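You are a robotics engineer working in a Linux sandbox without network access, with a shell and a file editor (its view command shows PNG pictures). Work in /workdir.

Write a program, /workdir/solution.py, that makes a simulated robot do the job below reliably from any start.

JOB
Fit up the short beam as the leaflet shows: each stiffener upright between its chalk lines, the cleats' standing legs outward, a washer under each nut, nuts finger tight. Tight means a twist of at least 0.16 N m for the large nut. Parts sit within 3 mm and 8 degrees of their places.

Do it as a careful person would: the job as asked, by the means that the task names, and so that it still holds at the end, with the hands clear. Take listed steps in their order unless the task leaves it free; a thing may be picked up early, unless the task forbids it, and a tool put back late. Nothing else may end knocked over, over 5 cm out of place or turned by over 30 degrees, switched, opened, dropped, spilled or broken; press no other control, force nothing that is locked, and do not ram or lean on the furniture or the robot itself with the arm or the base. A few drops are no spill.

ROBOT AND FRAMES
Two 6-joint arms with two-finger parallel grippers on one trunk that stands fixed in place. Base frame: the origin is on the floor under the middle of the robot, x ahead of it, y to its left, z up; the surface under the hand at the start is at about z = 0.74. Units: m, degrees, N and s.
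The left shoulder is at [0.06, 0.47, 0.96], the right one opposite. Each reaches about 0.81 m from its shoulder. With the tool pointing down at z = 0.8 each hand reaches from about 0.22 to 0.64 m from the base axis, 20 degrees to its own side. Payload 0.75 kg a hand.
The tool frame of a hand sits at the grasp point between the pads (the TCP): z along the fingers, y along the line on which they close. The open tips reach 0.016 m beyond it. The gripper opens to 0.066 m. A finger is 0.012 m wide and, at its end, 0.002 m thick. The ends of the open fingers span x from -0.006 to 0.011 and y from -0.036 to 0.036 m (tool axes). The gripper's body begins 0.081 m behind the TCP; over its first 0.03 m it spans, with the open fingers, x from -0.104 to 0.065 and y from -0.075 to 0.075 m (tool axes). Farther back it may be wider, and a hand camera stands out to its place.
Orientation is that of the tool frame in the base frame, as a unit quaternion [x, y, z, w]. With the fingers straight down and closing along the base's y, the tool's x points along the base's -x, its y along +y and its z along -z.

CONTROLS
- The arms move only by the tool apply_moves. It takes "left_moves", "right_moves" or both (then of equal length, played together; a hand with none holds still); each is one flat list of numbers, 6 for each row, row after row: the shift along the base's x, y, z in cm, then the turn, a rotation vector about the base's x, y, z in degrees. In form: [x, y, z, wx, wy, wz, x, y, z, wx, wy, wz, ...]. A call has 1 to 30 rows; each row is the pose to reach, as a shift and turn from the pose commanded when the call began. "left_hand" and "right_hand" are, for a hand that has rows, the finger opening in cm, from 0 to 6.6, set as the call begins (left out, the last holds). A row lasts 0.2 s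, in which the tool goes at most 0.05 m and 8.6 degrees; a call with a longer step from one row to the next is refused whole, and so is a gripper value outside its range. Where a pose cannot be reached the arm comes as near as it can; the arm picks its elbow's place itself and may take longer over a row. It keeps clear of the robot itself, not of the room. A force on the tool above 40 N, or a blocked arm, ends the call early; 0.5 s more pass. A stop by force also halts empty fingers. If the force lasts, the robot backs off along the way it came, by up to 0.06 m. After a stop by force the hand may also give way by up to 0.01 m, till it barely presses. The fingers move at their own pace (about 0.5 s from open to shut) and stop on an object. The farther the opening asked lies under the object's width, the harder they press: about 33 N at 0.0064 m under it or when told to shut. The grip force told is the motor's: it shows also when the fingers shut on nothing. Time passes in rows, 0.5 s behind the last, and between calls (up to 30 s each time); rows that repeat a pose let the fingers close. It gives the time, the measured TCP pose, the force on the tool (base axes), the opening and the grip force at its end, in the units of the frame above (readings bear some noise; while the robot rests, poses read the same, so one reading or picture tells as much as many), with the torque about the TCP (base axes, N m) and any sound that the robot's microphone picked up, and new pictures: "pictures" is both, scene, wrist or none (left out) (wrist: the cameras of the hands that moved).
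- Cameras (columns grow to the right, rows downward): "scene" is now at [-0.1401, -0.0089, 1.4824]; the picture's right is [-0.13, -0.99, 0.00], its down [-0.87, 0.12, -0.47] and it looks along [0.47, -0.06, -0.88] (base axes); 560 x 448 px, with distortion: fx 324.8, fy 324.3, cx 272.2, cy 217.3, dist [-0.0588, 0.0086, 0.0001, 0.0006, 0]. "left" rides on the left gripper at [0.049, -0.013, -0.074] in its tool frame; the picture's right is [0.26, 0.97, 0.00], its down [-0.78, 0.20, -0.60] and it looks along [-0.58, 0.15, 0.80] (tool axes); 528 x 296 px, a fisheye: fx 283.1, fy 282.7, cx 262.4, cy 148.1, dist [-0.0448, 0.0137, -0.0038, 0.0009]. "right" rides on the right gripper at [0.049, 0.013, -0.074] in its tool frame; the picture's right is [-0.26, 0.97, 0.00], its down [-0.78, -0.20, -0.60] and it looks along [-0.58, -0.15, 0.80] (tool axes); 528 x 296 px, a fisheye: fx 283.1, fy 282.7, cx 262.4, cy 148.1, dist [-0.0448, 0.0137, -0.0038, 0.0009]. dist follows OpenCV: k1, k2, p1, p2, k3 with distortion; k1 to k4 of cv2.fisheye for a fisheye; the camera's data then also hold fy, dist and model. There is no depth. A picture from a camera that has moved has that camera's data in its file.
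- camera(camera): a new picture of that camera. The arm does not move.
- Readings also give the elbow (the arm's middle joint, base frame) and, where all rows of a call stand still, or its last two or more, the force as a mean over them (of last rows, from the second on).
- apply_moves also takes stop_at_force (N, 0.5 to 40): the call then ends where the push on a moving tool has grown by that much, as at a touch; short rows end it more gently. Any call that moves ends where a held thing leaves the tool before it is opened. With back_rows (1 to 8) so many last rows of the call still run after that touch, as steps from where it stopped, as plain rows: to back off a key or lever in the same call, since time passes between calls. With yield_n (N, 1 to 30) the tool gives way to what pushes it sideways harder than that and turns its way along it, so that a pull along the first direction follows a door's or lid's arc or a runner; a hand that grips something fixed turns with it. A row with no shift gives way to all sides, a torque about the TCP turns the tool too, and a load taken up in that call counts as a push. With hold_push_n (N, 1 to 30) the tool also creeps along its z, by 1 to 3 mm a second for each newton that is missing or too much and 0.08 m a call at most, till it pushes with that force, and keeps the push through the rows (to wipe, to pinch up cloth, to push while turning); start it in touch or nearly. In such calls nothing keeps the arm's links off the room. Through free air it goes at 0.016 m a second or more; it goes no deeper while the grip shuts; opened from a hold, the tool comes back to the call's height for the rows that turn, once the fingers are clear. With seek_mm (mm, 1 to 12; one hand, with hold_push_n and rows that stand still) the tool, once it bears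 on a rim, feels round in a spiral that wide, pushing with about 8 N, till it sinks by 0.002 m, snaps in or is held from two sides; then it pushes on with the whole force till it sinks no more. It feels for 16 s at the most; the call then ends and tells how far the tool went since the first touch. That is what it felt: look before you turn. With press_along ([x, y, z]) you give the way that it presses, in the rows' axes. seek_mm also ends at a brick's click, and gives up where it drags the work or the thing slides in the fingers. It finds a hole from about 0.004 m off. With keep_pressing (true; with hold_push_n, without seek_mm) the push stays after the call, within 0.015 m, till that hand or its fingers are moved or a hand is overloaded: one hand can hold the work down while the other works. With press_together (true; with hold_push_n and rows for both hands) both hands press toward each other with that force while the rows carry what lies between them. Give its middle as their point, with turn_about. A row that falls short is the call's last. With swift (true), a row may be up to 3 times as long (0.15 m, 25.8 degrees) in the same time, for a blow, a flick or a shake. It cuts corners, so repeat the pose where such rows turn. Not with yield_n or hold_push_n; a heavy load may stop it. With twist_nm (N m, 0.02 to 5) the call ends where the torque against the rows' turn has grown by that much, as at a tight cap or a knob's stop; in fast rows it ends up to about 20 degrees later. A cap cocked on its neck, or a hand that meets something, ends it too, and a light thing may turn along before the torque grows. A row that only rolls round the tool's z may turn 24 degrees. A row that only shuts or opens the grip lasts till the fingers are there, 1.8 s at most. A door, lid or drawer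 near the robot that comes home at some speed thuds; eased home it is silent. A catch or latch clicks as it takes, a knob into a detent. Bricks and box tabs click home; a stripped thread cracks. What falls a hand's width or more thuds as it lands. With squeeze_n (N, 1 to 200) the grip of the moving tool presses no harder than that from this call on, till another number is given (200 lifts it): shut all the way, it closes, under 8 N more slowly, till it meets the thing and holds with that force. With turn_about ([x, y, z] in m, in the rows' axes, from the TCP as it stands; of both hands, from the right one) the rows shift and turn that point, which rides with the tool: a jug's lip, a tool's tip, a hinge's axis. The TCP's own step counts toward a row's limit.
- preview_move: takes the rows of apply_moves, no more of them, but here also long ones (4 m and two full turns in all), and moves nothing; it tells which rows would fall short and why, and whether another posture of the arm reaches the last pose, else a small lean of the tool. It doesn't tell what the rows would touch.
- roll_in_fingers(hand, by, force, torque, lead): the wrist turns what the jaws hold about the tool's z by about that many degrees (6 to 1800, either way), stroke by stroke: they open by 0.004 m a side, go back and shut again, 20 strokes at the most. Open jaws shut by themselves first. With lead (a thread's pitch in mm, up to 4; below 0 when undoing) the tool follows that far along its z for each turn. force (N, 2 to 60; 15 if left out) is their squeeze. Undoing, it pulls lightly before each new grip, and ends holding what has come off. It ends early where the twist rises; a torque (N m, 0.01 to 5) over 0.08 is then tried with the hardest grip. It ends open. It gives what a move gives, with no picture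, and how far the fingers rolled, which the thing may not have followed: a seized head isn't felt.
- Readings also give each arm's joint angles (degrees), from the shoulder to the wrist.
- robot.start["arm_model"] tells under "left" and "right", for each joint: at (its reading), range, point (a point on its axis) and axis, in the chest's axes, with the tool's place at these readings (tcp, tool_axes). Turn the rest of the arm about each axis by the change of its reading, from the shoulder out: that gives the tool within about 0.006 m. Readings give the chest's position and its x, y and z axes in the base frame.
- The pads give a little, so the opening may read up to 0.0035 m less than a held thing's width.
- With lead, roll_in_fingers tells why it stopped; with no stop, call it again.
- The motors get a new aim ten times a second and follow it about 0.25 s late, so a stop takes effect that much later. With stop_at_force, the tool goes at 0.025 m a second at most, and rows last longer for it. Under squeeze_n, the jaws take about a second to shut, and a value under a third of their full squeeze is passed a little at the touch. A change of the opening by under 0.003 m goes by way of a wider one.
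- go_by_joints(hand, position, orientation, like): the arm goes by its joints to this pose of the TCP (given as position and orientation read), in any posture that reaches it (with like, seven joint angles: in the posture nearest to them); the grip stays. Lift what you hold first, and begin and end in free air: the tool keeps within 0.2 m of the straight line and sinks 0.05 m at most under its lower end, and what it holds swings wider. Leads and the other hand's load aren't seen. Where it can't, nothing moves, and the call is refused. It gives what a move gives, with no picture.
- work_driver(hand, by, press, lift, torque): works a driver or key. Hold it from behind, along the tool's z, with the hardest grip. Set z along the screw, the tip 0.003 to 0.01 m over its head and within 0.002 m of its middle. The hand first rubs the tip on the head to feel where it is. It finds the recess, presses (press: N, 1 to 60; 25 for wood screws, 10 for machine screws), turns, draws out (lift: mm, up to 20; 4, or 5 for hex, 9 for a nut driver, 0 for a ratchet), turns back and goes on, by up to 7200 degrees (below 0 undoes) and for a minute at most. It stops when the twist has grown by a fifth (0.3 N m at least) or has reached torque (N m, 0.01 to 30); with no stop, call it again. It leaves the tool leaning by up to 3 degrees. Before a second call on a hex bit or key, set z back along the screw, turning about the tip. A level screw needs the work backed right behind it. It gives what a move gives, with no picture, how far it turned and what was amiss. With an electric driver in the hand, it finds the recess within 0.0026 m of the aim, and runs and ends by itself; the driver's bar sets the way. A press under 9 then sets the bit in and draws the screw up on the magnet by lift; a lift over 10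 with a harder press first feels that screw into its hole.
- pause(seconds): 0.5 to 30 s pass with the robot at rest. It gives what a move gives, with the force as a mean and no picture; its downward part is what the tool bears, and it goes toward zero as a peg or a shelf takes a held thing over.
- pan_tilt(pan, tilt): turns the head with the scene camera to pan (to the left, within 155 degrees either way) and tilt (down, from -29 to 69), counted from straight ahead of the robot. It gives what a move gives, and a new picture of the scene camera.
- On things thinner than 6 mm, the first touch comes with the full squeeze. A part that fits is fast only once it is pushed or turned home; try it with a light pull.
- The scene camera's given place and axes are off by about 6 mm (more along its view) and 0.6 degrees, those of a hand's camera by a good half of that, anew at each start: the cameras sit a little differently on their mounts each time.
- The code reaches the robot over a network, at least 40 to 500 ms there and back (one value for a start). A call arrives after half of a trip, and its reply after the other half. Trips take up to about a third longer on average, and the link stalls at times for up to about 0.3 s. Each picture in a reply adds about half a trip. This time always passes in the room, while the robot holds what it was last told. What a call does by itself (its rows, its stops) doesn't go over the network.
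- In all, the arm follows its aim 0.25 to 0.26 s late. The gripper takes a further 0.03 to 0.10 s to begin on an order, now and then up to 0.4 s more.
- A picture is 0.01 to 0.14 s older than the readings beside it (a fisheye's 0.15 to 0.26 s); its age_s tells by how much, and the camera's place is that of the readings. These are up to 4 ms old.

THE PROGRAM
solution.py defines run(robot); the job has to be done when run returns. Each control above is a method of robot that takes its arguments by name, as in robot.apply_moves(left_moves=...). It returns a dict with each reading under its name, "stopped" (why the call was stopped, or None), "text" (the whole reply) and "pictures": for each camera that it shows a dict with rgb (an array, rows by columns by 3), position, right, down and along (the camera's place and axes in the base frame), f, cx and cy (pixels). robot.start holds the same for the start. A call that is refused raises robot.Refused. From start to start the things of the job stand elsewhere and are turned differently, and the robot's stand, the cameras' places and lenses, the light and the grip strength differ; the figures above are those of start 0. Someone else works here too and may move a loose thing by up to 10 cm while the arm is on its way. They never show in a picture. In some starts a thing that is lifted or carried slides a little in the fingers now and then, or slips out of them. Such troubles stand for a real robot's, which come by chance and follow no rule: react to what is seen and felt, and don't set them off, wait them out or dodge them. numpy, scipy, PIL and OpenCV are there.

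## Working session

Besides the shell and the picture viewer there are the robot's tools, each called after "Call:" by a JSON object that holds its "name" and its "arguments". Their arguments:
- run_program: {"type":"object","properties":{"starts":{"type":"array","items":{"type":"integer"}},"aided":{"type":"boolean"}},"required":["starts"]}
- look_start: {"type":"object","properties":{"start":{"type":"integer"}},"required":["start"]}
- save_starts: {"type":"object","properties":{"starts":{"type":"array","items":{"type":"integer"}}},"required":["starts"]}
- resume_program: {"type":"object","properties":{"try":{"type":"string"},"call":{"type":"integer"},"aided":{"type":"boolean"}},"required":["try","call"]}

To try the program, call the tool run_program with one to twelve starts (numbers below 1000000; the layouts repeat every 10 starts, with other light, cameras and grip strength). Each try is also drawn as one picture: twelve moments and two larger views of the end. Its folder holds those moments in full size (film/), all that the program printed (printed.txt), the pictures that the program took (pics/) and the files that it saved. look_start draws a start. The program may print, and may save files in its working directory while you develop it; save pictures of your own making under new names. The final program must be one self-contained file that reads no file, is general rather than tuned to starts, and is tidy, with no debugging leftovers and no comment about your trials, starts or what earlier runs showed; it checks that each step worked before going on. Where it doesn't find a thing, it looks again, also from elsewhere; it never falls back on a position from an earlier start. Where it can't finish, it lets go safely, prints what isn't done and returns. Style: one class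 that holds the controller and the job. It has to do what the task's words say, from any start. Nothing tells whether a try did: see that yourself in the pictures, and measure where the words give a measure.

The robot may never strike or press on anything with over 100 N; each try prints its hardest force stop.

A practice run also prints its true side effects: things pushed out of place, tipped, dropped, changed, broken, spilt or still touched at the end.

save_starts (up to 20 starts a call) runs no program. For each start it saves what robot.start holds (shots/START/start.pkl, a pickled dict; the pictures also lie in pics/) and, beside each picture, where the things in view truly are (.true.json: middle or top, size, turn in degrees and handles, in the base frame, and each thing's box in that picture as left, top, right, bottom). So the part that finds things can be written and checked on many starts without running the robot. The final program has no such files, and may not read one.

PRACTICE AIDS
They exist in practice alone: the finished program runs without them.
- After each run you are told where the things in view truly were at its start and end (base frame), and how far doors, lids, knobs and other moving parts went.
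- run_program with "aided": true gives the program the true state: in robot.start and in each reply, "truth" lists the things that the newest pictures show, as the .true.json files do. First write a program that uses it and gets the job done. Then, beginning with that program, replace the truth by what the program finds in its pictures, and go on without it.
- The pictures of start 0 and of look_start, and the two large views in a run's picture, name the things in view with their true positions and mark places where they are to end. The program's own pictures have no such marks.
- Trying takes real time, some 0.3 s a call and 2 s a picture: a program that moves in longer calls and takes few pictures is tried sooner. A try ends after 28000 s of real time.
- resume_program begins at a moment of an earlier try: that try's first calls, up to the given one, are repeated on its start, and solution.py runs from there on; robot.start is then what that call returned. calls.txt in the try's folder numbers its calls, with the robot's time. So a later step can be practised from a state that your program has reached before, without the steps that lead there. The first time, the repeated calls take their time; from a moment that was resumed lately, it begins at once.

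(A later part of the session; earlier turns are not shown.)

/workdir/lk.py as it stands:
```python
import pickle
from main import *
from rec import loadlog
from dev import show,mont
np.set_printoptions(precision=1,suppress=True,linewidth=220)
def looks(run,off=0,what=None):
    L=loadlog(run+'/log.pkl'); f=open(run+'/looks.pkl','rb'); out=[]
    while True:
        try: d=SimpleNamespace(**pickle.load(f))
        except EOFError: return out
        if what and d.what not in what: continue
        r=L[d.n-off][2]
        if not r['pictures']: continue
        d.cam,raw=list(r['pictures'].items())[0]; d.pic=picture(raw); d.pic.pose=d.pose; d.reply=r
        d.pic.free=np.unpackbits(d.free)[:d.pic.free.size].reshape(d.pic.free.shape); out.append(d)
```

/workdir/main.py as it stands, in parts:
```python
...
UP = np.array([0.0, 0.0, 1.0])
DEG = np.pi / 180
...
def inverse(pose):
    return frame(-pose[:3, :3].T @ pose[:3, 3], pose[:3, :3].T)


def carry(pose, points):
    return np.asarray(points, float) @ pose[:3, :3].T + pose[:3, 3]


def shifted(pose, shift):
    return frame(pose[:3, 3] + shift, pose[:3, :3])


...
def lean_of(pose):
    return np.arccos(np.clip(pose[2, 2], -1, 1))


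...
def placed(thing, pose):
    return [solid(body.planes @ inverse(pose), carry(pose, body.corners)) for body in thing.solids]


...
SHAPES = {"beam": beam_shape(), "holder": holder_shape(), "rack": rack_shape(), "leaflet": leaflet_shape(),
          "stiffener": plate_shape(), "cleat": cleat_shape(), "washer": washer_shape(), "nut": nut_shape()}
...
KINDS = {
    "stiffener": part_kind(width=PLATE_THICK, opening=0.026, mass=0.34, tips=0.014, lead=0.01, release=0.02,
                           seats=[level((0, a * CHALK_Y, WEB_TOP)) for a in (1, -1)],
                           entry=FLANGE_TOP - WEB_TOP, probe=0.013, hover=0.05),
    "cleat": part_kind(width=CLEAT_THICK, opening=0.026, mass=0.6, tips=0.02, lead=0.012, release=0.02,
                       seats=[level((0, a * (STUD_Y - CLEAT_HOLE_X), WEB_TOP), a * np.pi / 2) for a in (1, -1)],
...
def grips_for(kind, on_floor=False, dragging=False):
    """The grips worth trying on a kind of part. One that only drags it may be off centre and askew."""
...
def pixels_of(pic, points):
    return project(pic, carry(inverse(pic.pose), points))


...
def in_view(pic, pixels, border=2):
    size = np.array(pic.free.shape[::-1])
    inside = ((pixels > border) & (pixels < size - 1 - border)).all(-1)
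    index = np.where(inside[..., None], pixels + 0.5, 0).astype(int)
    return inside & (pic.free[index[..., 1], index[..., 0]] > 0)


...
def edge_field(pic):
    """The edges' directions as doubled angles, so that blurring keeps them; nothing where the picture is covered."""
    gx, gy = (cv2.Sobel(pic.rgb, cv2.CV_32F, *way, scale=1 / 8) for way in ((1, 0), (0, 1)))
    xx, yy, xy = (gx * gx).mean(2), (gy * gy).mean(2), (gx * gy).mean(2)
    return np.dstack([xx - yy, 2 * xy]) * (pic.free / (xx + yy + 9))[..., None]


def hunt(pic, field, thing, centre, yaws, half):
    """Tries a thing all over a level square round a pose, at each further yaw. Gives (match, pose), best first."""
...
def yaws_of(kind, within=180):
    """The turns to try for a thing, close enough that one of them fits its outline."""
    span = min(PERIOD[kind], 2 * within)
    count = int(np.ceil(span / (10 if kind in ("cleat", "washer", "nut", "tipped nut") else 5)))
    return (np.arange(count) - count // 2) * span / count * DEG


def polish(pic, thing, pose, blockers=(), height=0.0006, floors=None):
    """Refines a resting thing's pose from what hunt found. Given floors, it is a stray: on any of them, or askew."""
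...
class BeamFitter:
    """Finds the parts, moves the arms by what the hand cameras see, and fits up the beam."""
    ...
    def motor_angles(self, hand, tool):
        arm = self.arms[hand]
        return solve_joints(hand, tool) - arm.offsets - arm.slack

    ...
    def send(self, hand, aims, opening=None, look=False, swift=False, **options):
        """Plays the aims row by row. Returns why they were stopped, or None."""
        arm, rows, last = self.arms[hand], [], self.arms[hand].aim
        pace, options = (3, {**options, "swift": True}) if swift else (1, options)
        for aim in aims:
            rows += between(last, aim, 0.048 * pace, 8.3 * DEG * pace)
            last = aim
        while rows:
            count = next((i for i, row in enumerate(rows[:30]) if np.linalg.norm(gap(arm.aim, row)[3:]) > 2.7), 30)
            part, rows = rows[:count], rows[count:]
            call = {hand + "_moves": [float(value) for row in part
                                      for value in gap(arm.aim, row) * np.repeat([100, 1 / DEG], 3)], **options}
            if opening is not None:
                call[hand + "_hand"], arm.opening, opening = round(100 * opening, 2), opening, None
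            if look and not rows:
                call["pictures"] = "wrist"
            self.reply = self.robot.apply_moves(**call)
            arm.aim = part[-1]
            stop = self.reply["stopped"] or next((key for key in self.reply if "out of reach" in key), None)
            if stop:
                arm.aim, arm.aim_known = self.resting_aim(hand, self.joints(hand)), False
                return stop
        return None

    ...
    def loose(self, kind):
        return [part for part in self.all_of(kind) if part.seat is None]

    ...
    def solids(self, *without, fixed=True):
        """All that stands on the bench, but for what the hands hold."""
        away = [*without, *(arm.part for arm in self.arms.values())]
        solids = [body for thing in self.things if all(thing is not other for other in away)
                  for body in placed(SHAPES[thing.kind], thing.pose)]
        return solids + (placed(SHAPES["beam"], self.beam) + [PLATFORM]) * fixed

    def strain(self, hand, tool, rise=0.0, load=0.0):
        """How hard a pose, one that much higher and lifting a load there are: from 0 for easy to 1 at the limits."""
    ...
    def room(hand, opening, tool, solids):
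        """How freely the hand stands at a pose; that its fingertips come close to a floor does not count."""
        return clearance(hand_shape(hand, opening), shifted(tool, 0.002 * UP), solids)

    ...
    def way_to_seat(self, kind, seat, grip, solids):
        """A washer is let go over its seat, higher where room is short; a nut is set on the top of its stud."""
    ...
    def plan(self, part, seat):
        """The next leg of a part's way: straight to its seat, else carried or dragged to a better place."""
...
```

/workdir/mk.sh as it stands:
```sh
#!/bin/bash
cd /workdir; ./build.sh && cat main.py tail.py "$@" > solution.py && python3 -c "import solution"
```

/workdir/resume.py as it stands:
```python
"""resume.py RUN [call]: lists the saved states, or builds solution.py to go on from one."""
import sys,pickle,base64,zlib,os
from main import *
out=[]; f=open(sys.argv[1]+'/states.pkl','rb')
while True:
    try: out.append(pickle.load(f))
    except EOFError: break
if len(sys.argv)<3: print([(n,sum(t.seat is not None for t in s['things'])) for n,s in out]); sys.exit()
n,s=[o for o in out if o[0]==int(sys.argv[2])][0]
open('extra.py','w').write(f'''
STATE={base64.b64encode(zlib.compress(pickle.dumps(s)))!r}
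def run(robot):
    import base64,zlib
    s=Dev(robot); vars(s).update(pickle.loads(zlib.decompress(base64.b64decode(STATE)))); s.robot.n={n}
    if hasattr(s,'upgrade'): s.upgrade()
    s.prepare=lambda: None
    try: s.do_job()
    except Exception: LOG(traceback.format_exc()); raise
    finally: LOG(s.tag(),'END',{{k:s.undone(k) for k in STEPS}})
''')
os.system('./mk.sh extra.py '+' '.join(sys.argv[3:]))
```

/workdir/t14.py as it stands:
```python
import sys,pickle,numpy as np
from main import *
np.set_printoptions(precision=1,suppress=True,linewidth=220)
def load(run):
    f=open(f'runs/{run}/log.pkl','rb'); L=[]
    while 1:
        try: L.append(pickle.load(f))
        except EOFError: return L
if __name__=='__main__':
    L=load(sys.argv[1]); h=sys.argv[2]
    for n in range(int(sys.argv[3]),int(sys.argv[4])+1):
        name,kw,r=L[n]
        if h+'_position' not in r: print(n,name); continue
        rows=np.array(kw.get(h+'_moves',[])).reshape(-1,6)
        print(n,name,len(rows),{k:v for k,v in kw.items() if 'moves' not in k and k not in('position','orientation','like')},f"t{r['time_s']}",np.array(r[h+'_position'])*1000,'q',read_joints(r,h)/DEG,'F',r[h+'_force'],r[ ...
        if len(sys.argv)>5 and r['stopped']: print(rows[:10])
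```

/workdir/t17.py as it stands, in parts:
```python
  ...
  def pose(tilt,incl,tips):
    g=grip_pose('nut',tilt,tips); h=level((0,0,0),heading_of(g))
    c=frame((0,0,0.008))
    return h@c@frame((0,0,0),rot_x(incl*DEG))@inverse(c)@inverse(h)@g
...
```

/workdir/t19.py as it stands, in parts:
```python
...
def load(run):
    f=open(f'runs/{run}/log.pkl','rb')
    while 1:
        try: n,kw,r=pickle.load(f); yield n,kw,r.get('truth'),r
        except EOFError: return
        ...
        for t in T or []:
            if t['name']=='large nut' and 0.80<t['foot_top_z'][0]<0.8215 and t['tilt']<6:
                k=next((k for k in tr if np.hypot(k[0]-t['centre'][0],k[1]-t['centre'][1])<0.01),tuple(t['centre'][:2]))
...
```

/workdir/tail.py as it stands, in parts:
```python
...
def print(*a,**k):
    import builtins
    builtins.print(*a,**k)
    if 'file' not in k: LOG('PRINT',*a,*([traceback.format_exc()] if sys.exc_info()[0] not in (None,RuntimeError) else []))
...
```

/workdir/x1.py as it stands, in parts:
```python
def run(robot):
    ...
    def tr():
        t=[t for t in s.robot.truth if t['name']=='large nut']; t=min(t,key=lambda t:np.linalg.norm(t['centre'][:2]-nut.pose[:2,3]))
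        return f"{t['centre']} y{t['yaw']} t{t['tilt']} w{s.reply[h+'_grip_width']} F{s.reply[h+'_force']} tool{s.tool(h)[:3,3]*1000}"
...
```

```bash
cd /workdir && cat > t20.py <<'E'
from lk import *
import sys
def contrast(pic, pose):
    corners = pixels_of(pic, carry(pose, SHAPES["nut"].solids[0].corners))
    middle, light = corners.mean(0), pic.rgb.mean(2)
    masks = [cv2.fillConvexPoly(np.zeros_like(pic.free), cv2.convexHull(np.rint(middle + k * (corners - middle)).astype(np.int32)), 1) * pic.free > 0 for k in (0.9, 1.2, 1.7)]
    inner, outer = light[masks[0]], light[masks[2] & ~masks[1]]
    if min(len(inner), len(outer)) < 5: return 9,9
    return np.median(inner) / np.percentile(outer, 70), np.percentile(inner,30) / np.percentile(outer, 70)
rng=np.random.default_rng(0); rows=[]
for run in sys.argv[1:]:
    Ls=looks('runs/'+run,0,('see','nut','seated'))
    k=0
    for d in Ls:
        T=[np.array([*t['centre'][:2],t['foot_top_z'][0]]) for t in d.reply.get('truth',[]) if t['name']=='large nut']
        tests=[]
        if d.what=='see' and d.kind=='nut': tests+=[('b',d.guess)]+[('b',shifted(d.guess,(*rng.normal(size=2)*0.05,0))) for _ in range(2)]
        if d.what=='nut' and (k:=k+1)%8==1: tests+=[('s',d.guess)]
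        if d.what=='seated' and d.kind=='washer' or d.what=='nut' and k%16==1: tests+=[('s',shifted(d.beam@s,z*UP)) for s in KINDS['nut'].seats for z in (0,0.01) if in_view(d.pic,pixels_of(d.pic,(d.beam@s)[:3,3]))[0]]
        for w,g in tests:
            bl=[b for t in d.things if t.kind!='nut' for b in placed(SHAPES[t.kind],t.pose)]+placed(SHAPES['beam'],d.beam)
            found=hunt(d.pic,edge_field(d.pic),SHAPES['nut'],g,yaws_of('nut'),0.012 if w=='b' else 0.002)
            fits=[polish(d.pic,SHAPES['nut'],p,bl,0.001 if w=='b' else 0.003) for _,p in [(0,g)]+found[:3]]
            f=max(filter(None,fits),key=lambda f:f.value,default=None)
            if not f or f.size<8: continue
            e=min([np.linalg.norm(t[:2]-f.pose[:2,3]) for t in T],default=1)
            rows.append((run,d.n,w,e,f.share,f.quality,f.size,*contrast(d.pic,f.pose)))
pickle.dump(rows,open('v/rows_%s.pkl'%sys.argv[1],'wb'))
E
(python3 t20.py 020_start45 020_start40 020_start42 020_start43 019_start41 & python3 t20.py 020_start47 020_start49 020_start46 019_start44; wait) 2>&1 | tail -5; cat > t21.py <<'E'
import pickle,glob,numpy as np
R=sum((pickle.load(open(f,'rb')) for f in glob.glob('v/rows_*.pkl')),[])
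np.set_printoptions(precision=2,suppress=True,linewidth=200)
for w in 'bs':
  for name,sel in (('true',lambda e:e<0.004),('false',lambda e:e>0.012)):
    A=np.array([r[4:] for r in R if r[2]==w and sel(r[3])]); print(w,name,len(A))
    for i,c in enumerate(('share','qual','size','med','p30')): print('  ',c,np.percentile(A[:,i],[0,2,5,20,50,80,95,98,100]))
    if name=='false': print([(r[0][-2:],r[1],*np.round(r[4:],2).tolist()) for r in R if r[2]==w and sel(r[3]) and r[4]>0.55 and r[7]<0.8][:14])
    else: print([(r[0][-2:],r[1],*np.round(r[4:],2).tolist()) for r in R if r[2]==w and sel(r[3]) and (r[4]<0.62 or r[7]>0.68)][:14])
E
python3 t21.py
```

```text
b true 32
   share [0.78 0.78 0.78 0.82 0.9  0.93 0.98 0.99 0.99]
   qual [0.43 0.43 0.43 0.48 0.67 0.79 0.82 0.86 0.86]
   size [38.05 38.07 38.14 39.42 57.38 73.8  76.49 77.29 77.36]
   med [0.18 0.18 0.2  0.3  0.4  0.55 0.6  0.62 0.62]
   p30 [0.14 0.15 0.16 0.21 0.32 0.42 0.48 0.48 0.49]
[]
b false 201
   share [0.   0.   0.   0.12 0.29 0.59 0.71 0.86 1.  ]
   qual [0.   0.   0.   0.07 0.17 0.38 0.53 0.6  0.99]
   size [ 8.98 11.08 13.64 24.   39.22 51.19 65.61 72.43 78.39]
   med [0.34 0.46 0.7  0.81 0.93 0.99 1.07 1.29 2.8 ]
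   p30 [0.22 0.4  0.54 0.71 0.87 0.97 1.02 1.09 2.78]
[('45', 168, 0.59, 0.38, 43.65, 0.79, 0.73), ('45', 168, 0.59, 0.41, 44.63, 0.77, 0.71), ('45', 168, 0.62, 0.38, 41.97, 0.75, 0.7), ('45', 168, 0.69, 0.46, 34.85, 0.73, 0.68), ('45', 170, 0.57, 0.38, 40.34, 0.79, 0.72), ('45', 170, 0.67, 0.44, 39.39, 0.77, 0.71), ('45', 177, 0.68, 0.4, 45.28, 0.78, 0.71), ('45', 177, 0.65, 0.43, 39.24, 0.79, 0.73), ('45', 177, 0.67, 0.48, 51.49, 0.78, 0.66), ('45', 177, 0.69, 0.48, 50.06, 0.77, 0.63), ('45', 177, 0.65, 0.49, 42.91, 0.77, 0.65), ('45', 179, 0.64, 0.44, 39.6, 0.75, 0.68), ('45', 179, 0.63, 0.44, 39.75, 0.73, 0.67), ('45', 179, 0.57, 0.44, 24.0, 0.57, 0.54)]
s true 41
   share [0.44 0.48 0.51 0.81 0.85 0.89 0.92 0.94 0.97]
   qual [0.26 0.28 0.39 0.5  0.58 0.65 0.71 0.78 0.79]
   size [31.34 32.27 39.94 84.28 88.79 92.67 94.24 95.15 95.21]
   med [0.37 0.38 0.38 0.47 0.53 0.6  0.65 0.69 0.79]
   p30 [0.29 0.3  0.3  0.37 0.44 0.5  0.55 0.58 0.73]
[('40', 193, 0.53, 0.39, 58.23, 0.4, 0.32), ('43', 322, 0.49, 0.42, 39.94, 0.79, 0.73), ('49', 530, 0.54, 0.39, 84.28, 0.54, 0.42), ('44', 218, 0.51, 0.29, 85.14, 0.54, 0.47), ('44', 475, 0.44, 0.26, 67.85, 0.46, 0.38)]
s false 147
   share [0.25 0.33 0.35 0.43 0.55 0.7  0.84 0.87 0.93]
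   qual [0.13 0.21 0.24 0.28 0.36 0.45 0.66 0.69 0.79]
   size [ 23.9   39.94  43.87  56.86  66.12  77.43  89.72  96.48 100.38]
   med [0.45 0.48 0.56 0.65 0.77 0.88 0.99 1.13 1.44]
   p30 [0.36 0.36 0.38 0.56 0.65 0.75 0.83 0.99 1.15]
[('45', 110, 0.66, 0.37, 59.06, 0.72, 0.66), ('45', 110, 0.61, 0.34, 77.27, 0.73, 0.66), ('45', 127, 0.7, 0.37, 52.12, 0.56, 0.51), ('45', 147, 0.73, 0.41, 62.55, 0.67, 0.62), ('45', 147, 0.68, 0.4, 73.1, 0.68, 0.62), ('45', 161, 0.58, 0.45, 57.32, 0.62, 0.54), ('45', 161, 0.67, 0.44, 78.82, 0.61, 0.53), ('45', 307, 0.58, 0.4, 40.26, 0.62, 0.44), ('45', 523, 0.63, 0.4, 43.69, 0.61, 0.48), ('45', 632, 0.56, 0.42, 42.29, 0.57, 0.37), ('40', 116, 0.75, 0.48, 67.46, 0.64, 0.55), ('40', 116, 0.58, 0.4, 78.25, 0.67, 0.56), ('40', 136, 0.64, 0.5, 59.96, 0.6, 0.49), ('40', 136, 0.68, 0.44, 78.2, 0.59, 0.49)]
```

```bash
cd /workdir && python3 resume.py runs/020_start48; cat > st.py <<'E'
import pickle,sys
from main import *
np.set_printoptions(precision=1,suppress=True,linewidth=220)
def state(run,n):
    f=open(f'runs/{run}/states.pkl','rb'); last=None
    while True:
        try: k,s=pickle.load(f)
        except EOFError: break
        if k<=n: last=s
    b=BeamFitter.__new__(BeamFitter); vars(b).update(last); return b
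E
cat > t22.py <<'E'
from st import *
s=state('020_start48',112)
for t in s.things: print(t.kind,(inverse(s.beam)@t.pose)[:3,3]*1000,lean_of(t.pose)/DEG,t.seat)
p=s.loose('cleat')[0]; seat=s.beam@KINDS['cleat'].seats[1]
solids=s.solids(p)
for g in grips_for('cleat',True):
    tool=p.pose@g.pose; st=s.strain(g.hand,tool,0.048,0.6)
    if st<1.5 : print(g.hand,g.tilt,f"{st:.2f}",f"{s.room(g.hand,g.opening,tool,solids)*1000:.1f} {s.room(g.hand,g.opening,tool,placed(SHAPES['cleat'],p.pose))*1000:.1f}",s.motor_angles(g.hand,tool)/DEG,bool(s.way_to_seat('cleat',seat,g,solids)))
print(s.plan(p,seat))
E
python3 t22.py
```

```text
[(18, 0), (39, 1), (59, 2), (61, 2), (70, 2), (88, 3), (98, 3), (102, 3), (103, 3), (103, 3), (105, 3), (106, 3), (106, 3), (112, 3)]
leaflet [267.8  12.7 -11.7] 0.04634006848339954 None
rack [-175.1  108.   -12. ] 0.04625990977000712 None
washer [-174.8  189.     4. ] 0.04625990977000712 None
washer [-175.  135.    4.] 0.04625990977000712 None
washer [-175.2   81.     4. ] 0.04625990977000712 None
washer [-175.4   27.     4. ] 0.04625990977000712 None
holder [-144.3 -343.7  -12.2] 0.23304213667912954 None
stiffener [  0.  -45.1  43.7] 0.01667588652600256 1
holder [-144.3  340.   -12.1] 0.2586169936838093 None
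stiffener [-0.2 45.1 43.8] 0.004521909334894023 0
nut [-135.2 -118.9  -12. ] 0.04625990977000712 None
nut [-127.9 -199.7  -12. ] 0.04625990977000712 None
nut [ -97.  -276.7  -12. ] 0.04625990977000712 None
nut [-93.9 -10.9 -12. ] 0.04625990977000712 None
cleat [ -1.3 162.   44. ] 0.0022392015353822864 0
cleat [  -7. -165.   63.] 29.908737038087768 None
right 25 1.37 12.0 9.0 [22.  35.1  2.6 40.9 21.2 -9. ] True
right 30 1.38 12.0 9.0 [ 22.8  35.    4.4  45.9  14.6 -13.5] True
right 30 1.23 12.0 9.0 [ 23.2  34.    6.4  48.1  13.7 -15.6] True
right 33 1.30 12.0 9.0 [ 23.6  34.5   6.5  53.2  10.2 -20.4] True
right 33 1.16 12.0 9.0 [ 24.   33.5   8.5  56.8   9.4 -23.8] True
right 36 1.32 12.0 9.0 [ 24.4  34.2   8.4  68.4   6.2 -35. ] True
right 36 1.36 12.0 9.0 [ 24.8  33.2  10.4  75.3   5.6 -41.6] True
None
```

```bash
cd /workdir && python3 t14.py 020_start46 left 376 410 | sed 's/apply_moves//; s/left_//; s/  */ /g' | awk '{print}' | cut -c1-150 | sed "s/'pictures': 'wrist'/P/" 
```

```text
376 16 {'hand': 3.2} t892.1 [612.6 48. 829.7] q [-45.9 67.4 -58.6 38.7 55.8 -86.1] F [6.6, -7.1, -1.7] [0.08, 0.03, 0.08] w 0.0319 0.0 str0.597 
377 1 {'hand': 0.0} t893.5 [612. 46.6 830.3] q [-46. 67.3 -58.5 38.7 55.6 -86. ] F [6.5, -6.4, -0.1] [0.25, 0.1, 0.05] w 0.0272 33.3 str0.596 
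378 12 {} t896.6 [612.3 44.6 829.9] q [-45.9 67.4 -58.8 37.6 55.2 -42.4] F [-6.2, 5.3, 3.9] [-0.46, 0.23, 0.12] w 0.0248 33.1 str0.597 
379 17 {'hand': 3.2, P} t901.3 [613.4 46.9 838.5] q [-46. 67. -59.2 38.7 56.4 -86. ] F [4.1, -5.8, -2.2] [0.1, 0.08, 0.03] w 0.0318 
380 3 {} t903.1 [611.5 46.7 829.9] q [-46.1 67.8 -59.4 38.7 56.4 -86.6] F [1.2, -1.4, 0.0] [0.04, 0.08, 0.09] w 0.0318 0.0 str0.597 
381 1 {'hand': 0.0} t904.3 [611.1 46. 829.5] q [-46.2 67.8 -59.3 38.8 56.3 -86.5] F [1.2, -1.6, 2.8] [0.13, 0.11, 0.11] w 0.0272 33.3 str0.597 
382 12 {} t907.4 [610.7 44.8 830.7] q [-46. 67.3 -58.8 37.5 55.7 -42. ] F [-9.9, 8.7, 4.1] [-0.37, 0.28, 0.19] w 0.0247 33.5 str0.597 
383 16 {'hand': 3.2} t911.9 [611.7 47.2 829.5] q [-46. 67.6 -58.9 38.7 56.1 -86. ] F [4.0, -4.0, -1.6] [0.05, 0.03, 0.05] w 0.0315 0.2 str0.597 
384 1 {'hand': 0.0} t913.0 [609.7 45. 829.9] q [-46.2 67.1 -58.1 38.7 55.6 -86.2] F [-0.4, -2.0, -1.3] [0.12, 0.02, -0.01] w 0.0249 32.8 str0.596 
385 12 {} t916.2 [611.2 44.8 829.9] q [-45.9 67.3 -58.6 37.7 55.4 -42.2] F [-14.0, 13.2, 3.1] [-0.46, 0.16, 0.04] w 0.0246 32.6 str0.596 
386 17 {'hand': 3.2, P} t920.7 [611.9 47.8 829.5] q [-46. 67.4 -58.4 38.9 55.8 -86.4] F [2.9, -3.0, -1.8] [0.01, 0.02, -0.01] w 0.03
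387 1 {'hand': 0.0} t922.3 [610. 45.5 830.3] q [-46.2 66.9 -57.7 38.9 55.4 -86.6] F [2.1, -3.9, -0.1] [0.16, 0.0, -0.02] w 0.025 33.3 str0.595 
388 12 {} t925.4 [612.1 44.9 829.5] q [-45.8 67.5 -58.9 37.4 55.3 -42.1] F [-6.0, 5.2, 3.4] [-0.4, 0.25, 0.17] w 0.0246 33.2 str0.597 
389 16 {'hand': 3.2} t929.7 [612.5 47. 827.9] q [-46. 68.2 -59.9 38.5 56.4 -85.9] F [5.9, -5.4, -1.7] [-0.01, -0.02, 0.02] w 0.0315 0.2 str0.598 
390 1 {'hand': 0.0} t930.9 [612.1 46.4 828.3] q [-46. 67.8 -59. 38.6 55.8 -86.1] F [8.8, -8.9, 0.8] [0.3, 0.14, 0.07] w 0.0279 33.1 str0.597 
391 12 {} t934.1 [611.8 44.9 827.9] q [-45.9 67.8 -59.3 37.4 55.6 -41.9] F [-10.4, 9.1, 2.0] [-0.38, 0.15, 0.12] w 0.0249 33.1 str0.597 
392 17 {'hand': 3.2, P} t938.6 [611.5 47.3 828.7] q [-46. 67.4 -58.3 38.8 55.7 -86.6] F [6.1, -7.4, -1.8] [0.07, 0.11, 0.07] w 0.031
393 1 {'hand': 0.0} t940.2 [609.3 45. 829.5] q [-46.3 67.3 -58.3 38.7 55.8 -86. ] F [-2.7, 1.0, -0.3] [0.13, -0.03, -0.07] w 0.0248 33.6 str0.596 
394 12 {} t943.4 [611.3 44.7 830.2] q [-46. 67.7 -59.6 37.4 56.1 -41.7] F [-9.4, 7.2, 2.9] [-0.2, 0.32, 0.18] w 0.0243 33.1 str0.597 
395 16 {'hand': 3.2} t947.6 [612.1 47.1 829.5] q [-46. 67.8 -59.3 38.4 56.2 -85.8] F [8.2, -7.3, -1.7] [0.15, 0.06, 0.05] w 0.0323 0.0 str0.597 
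396 1 {'hand': 0.0} t948.8 [611. 46.1 830.9] q [-46.1 67.7 -59.5 38.1 56.5 -85.8] F [-1.6, 1.0, -0.5] [0.09, 0.0, -0.09] w 0.0244 32.8 str0.597 
397 12 {} t952.2 [612.8 44.5 829.9] q [-45.8 67.6 -59.1 37.6 55.2 -41.8] F [-5.9, 6.5, 3.5] [-0.4, 0.09, 0.05] w 0.0242 33.0 str0.597 
398 17 {'hand': 3.2, P} t956.5 [613.2 48.1 828.9] q [-45.9 67.9 -59.5 38.8 56.2 -86.2] F [4.9, -6.4, -1.3] [0.09, 0.0, 0.01] w 0.032
399 2 {} t958.2 [612.3 47.7 828.4] q [-45.9 67.4 -58.4 38.8 55.5 -86.5] F [4.5, -4.0, -1.7] [0.08, 0.06, 0.07] w 0.0321 0.1 str0.596 
400 1 {'hand': 0.0} t959.4 [611. 46.4 831.8] q [-46.1 67.4 -59. 38.3 56.3 -85.8] F [-2.7, 5.3, -3.1] [0.13, -0.05, -0.06] w 0.0241 33.4 str0.597 
401 12 {} t962.6 [612.3 44.2 831.9] q [-45.9 67.2 -58.8 37.5 55.2 -41.8] F [-9.9, 9.5, 3.3] [-0.34, 0.08, 0.02] w 0.0239 33.0 str0.597 
402 16 {'hand': 3.2} t966.9 [611.8 47.2 829.1] q [-46. 67.7 -59.1 38.7 56.2 -86.1] F [6.1, -7.5, -1.2] [0.1, 0.08, 0.1] w 0.0319 0.1 str0.597 
403 1 {'hand': 0.0} t968.1 [611.6 46.5 829.5] q [-46. 67.6 -59.1 38.4 56.1 -85.8] F [-1.2, 1.4, -0.1] [0.08, -0.04, -0.06] w 0.0267 33.0 str0.597 
404 12 {} t971.3 [612.2 44.3 828.7] q [-45.9 68.1 -60.1 37.4 56. -41.8] F [-7.7, 6.2, 3.5] [-0.31, 0.28, 0.2] w 0.0246 33.0 str0.598 
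405 17 {'hand': 3.2, P} t975.7 [616. 46.8 841.5] q [-45.9 67.1 -59.8 38.9 56.2 -85.7] F [7.1, -7.1, 2.4] [0.15, 0.05, 0.06] w 0.0319
406 3 {} t977.5 [616. 45.8 841.2] q [-46. 67.1 -59.6 39.5 55.9 -86.2] F [-4.4, 7.1, 10.1] [0.16, -0.02, -0.03] w 0.0325 0.3 str0.597 
407 2 {} t978.6 [611.5 46.5 829.2] q [-46.1 68. -59.7 38.3 56.5 -86.1] F [-3.8, 4.0, 0.6] [-0.07, -0.11, -0.07] w 0.0325 0.0 str0.597 
408 1 {'hand': 0.0} t979.8 [611.4 46.5 829.1] q [-46.1 68. -59.7 38.3 56.5 -86.1] F [-3.9, 4.2, 3.1] [-0.03, -0.08, -0.05] w 0.0269 33.3 str0.597 
409 12 {} t983.0 [612.8 44.4 829. ] q [-45.8 67.5 -58.7 37.8 54.8 -42.3] F [-6.2, 9.4, 2.1] [-0.46, 0.06, -0.01] w 0.0241 33.0 str0.597 
410 16 {'hand': 3.2} t987.1 [615.7 45.8 841.4] q [-45.9 66.6 -58.6 39.2 55.2 -86.5] F [7.0, -6.2, 2.5] [0.12, 0.06, 0.09] w 0.0319 0.1 str0.596 
```

```bash
cd /workdir; ls; wc -l src/*.py; cat build.sh mk.sh ed.py sl.sh
```

```text
__pycache__
a.txt
b.txt
ba.py
build.sh
cal1.pkl
cal1.py
cal2.py
cal3.pkl
cal3.py
cal4.py
dev.py
e1.py
ed.py
extra.py
fin1.py
fin2.py
fr1.py
geo.py
kin.py
lk.py
main.py
mk.sh
mont.py
pics
pv.py
rec.py
resume.py
runs
shots
sl.sh
solution.py
src
src_bak1
src_old
src_old2
st.py
start0
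t1.py
t10.py
t11.py
t12.py
t13.py
t14.py
t15.py
t16.py
t17.py
t18.py
t18.txt
t19.py
t2.py
t20.py
t21.py
t22.py
t3.py
t4.py
t5.py
t6.py
t7.py
t8.py
t9.py
tail.py
up.py
v
vis.py
x1.py
   232 src/a_base.py
   312 src/b_shapes.py
   321 src/c_vision.py
   290 src/d_control.py
   222 src/e_find.py
   188 src/f_plan.py
   251 src/g_handle.py
   149 src/h_nuts.py
   123 src/i_job.py
  2088 total
#!/bin/bash
cd /workdir; cat src/[a-y]_*.py > main.py; python3 -c "import main"
#!/bin/bash
cd /workdir; ./build.sh && cat main.py tail.py "$@" > solution.py && python3 -c "import solution"
def sub(f,a,b):
    f=f if '/' in f or f=='tail.py' else 'src/'+f
    s=open(f).read(); assert s.count(a)==1,(f,s.count(a),a); open(f,'w').write(s.replace(a,b))
def cut(f,a,b,new):
    s=open('src/'+f).read(); i=s.index(a); j=s.index(b,i) if b else len(s); open('src/'+f,'w').write(s[:i]+new+s[j:])
#!/bin/bash
# short log: sl.sh run [grep pattern]
sed 's/beam s[0-9.]* q[0-9.]* n[0-9]*//; s/contact move err/cm/; s/  */ /g' runs/$1*/dev.txt | cut -c1-190 | grep -E "${2:-.}"
```

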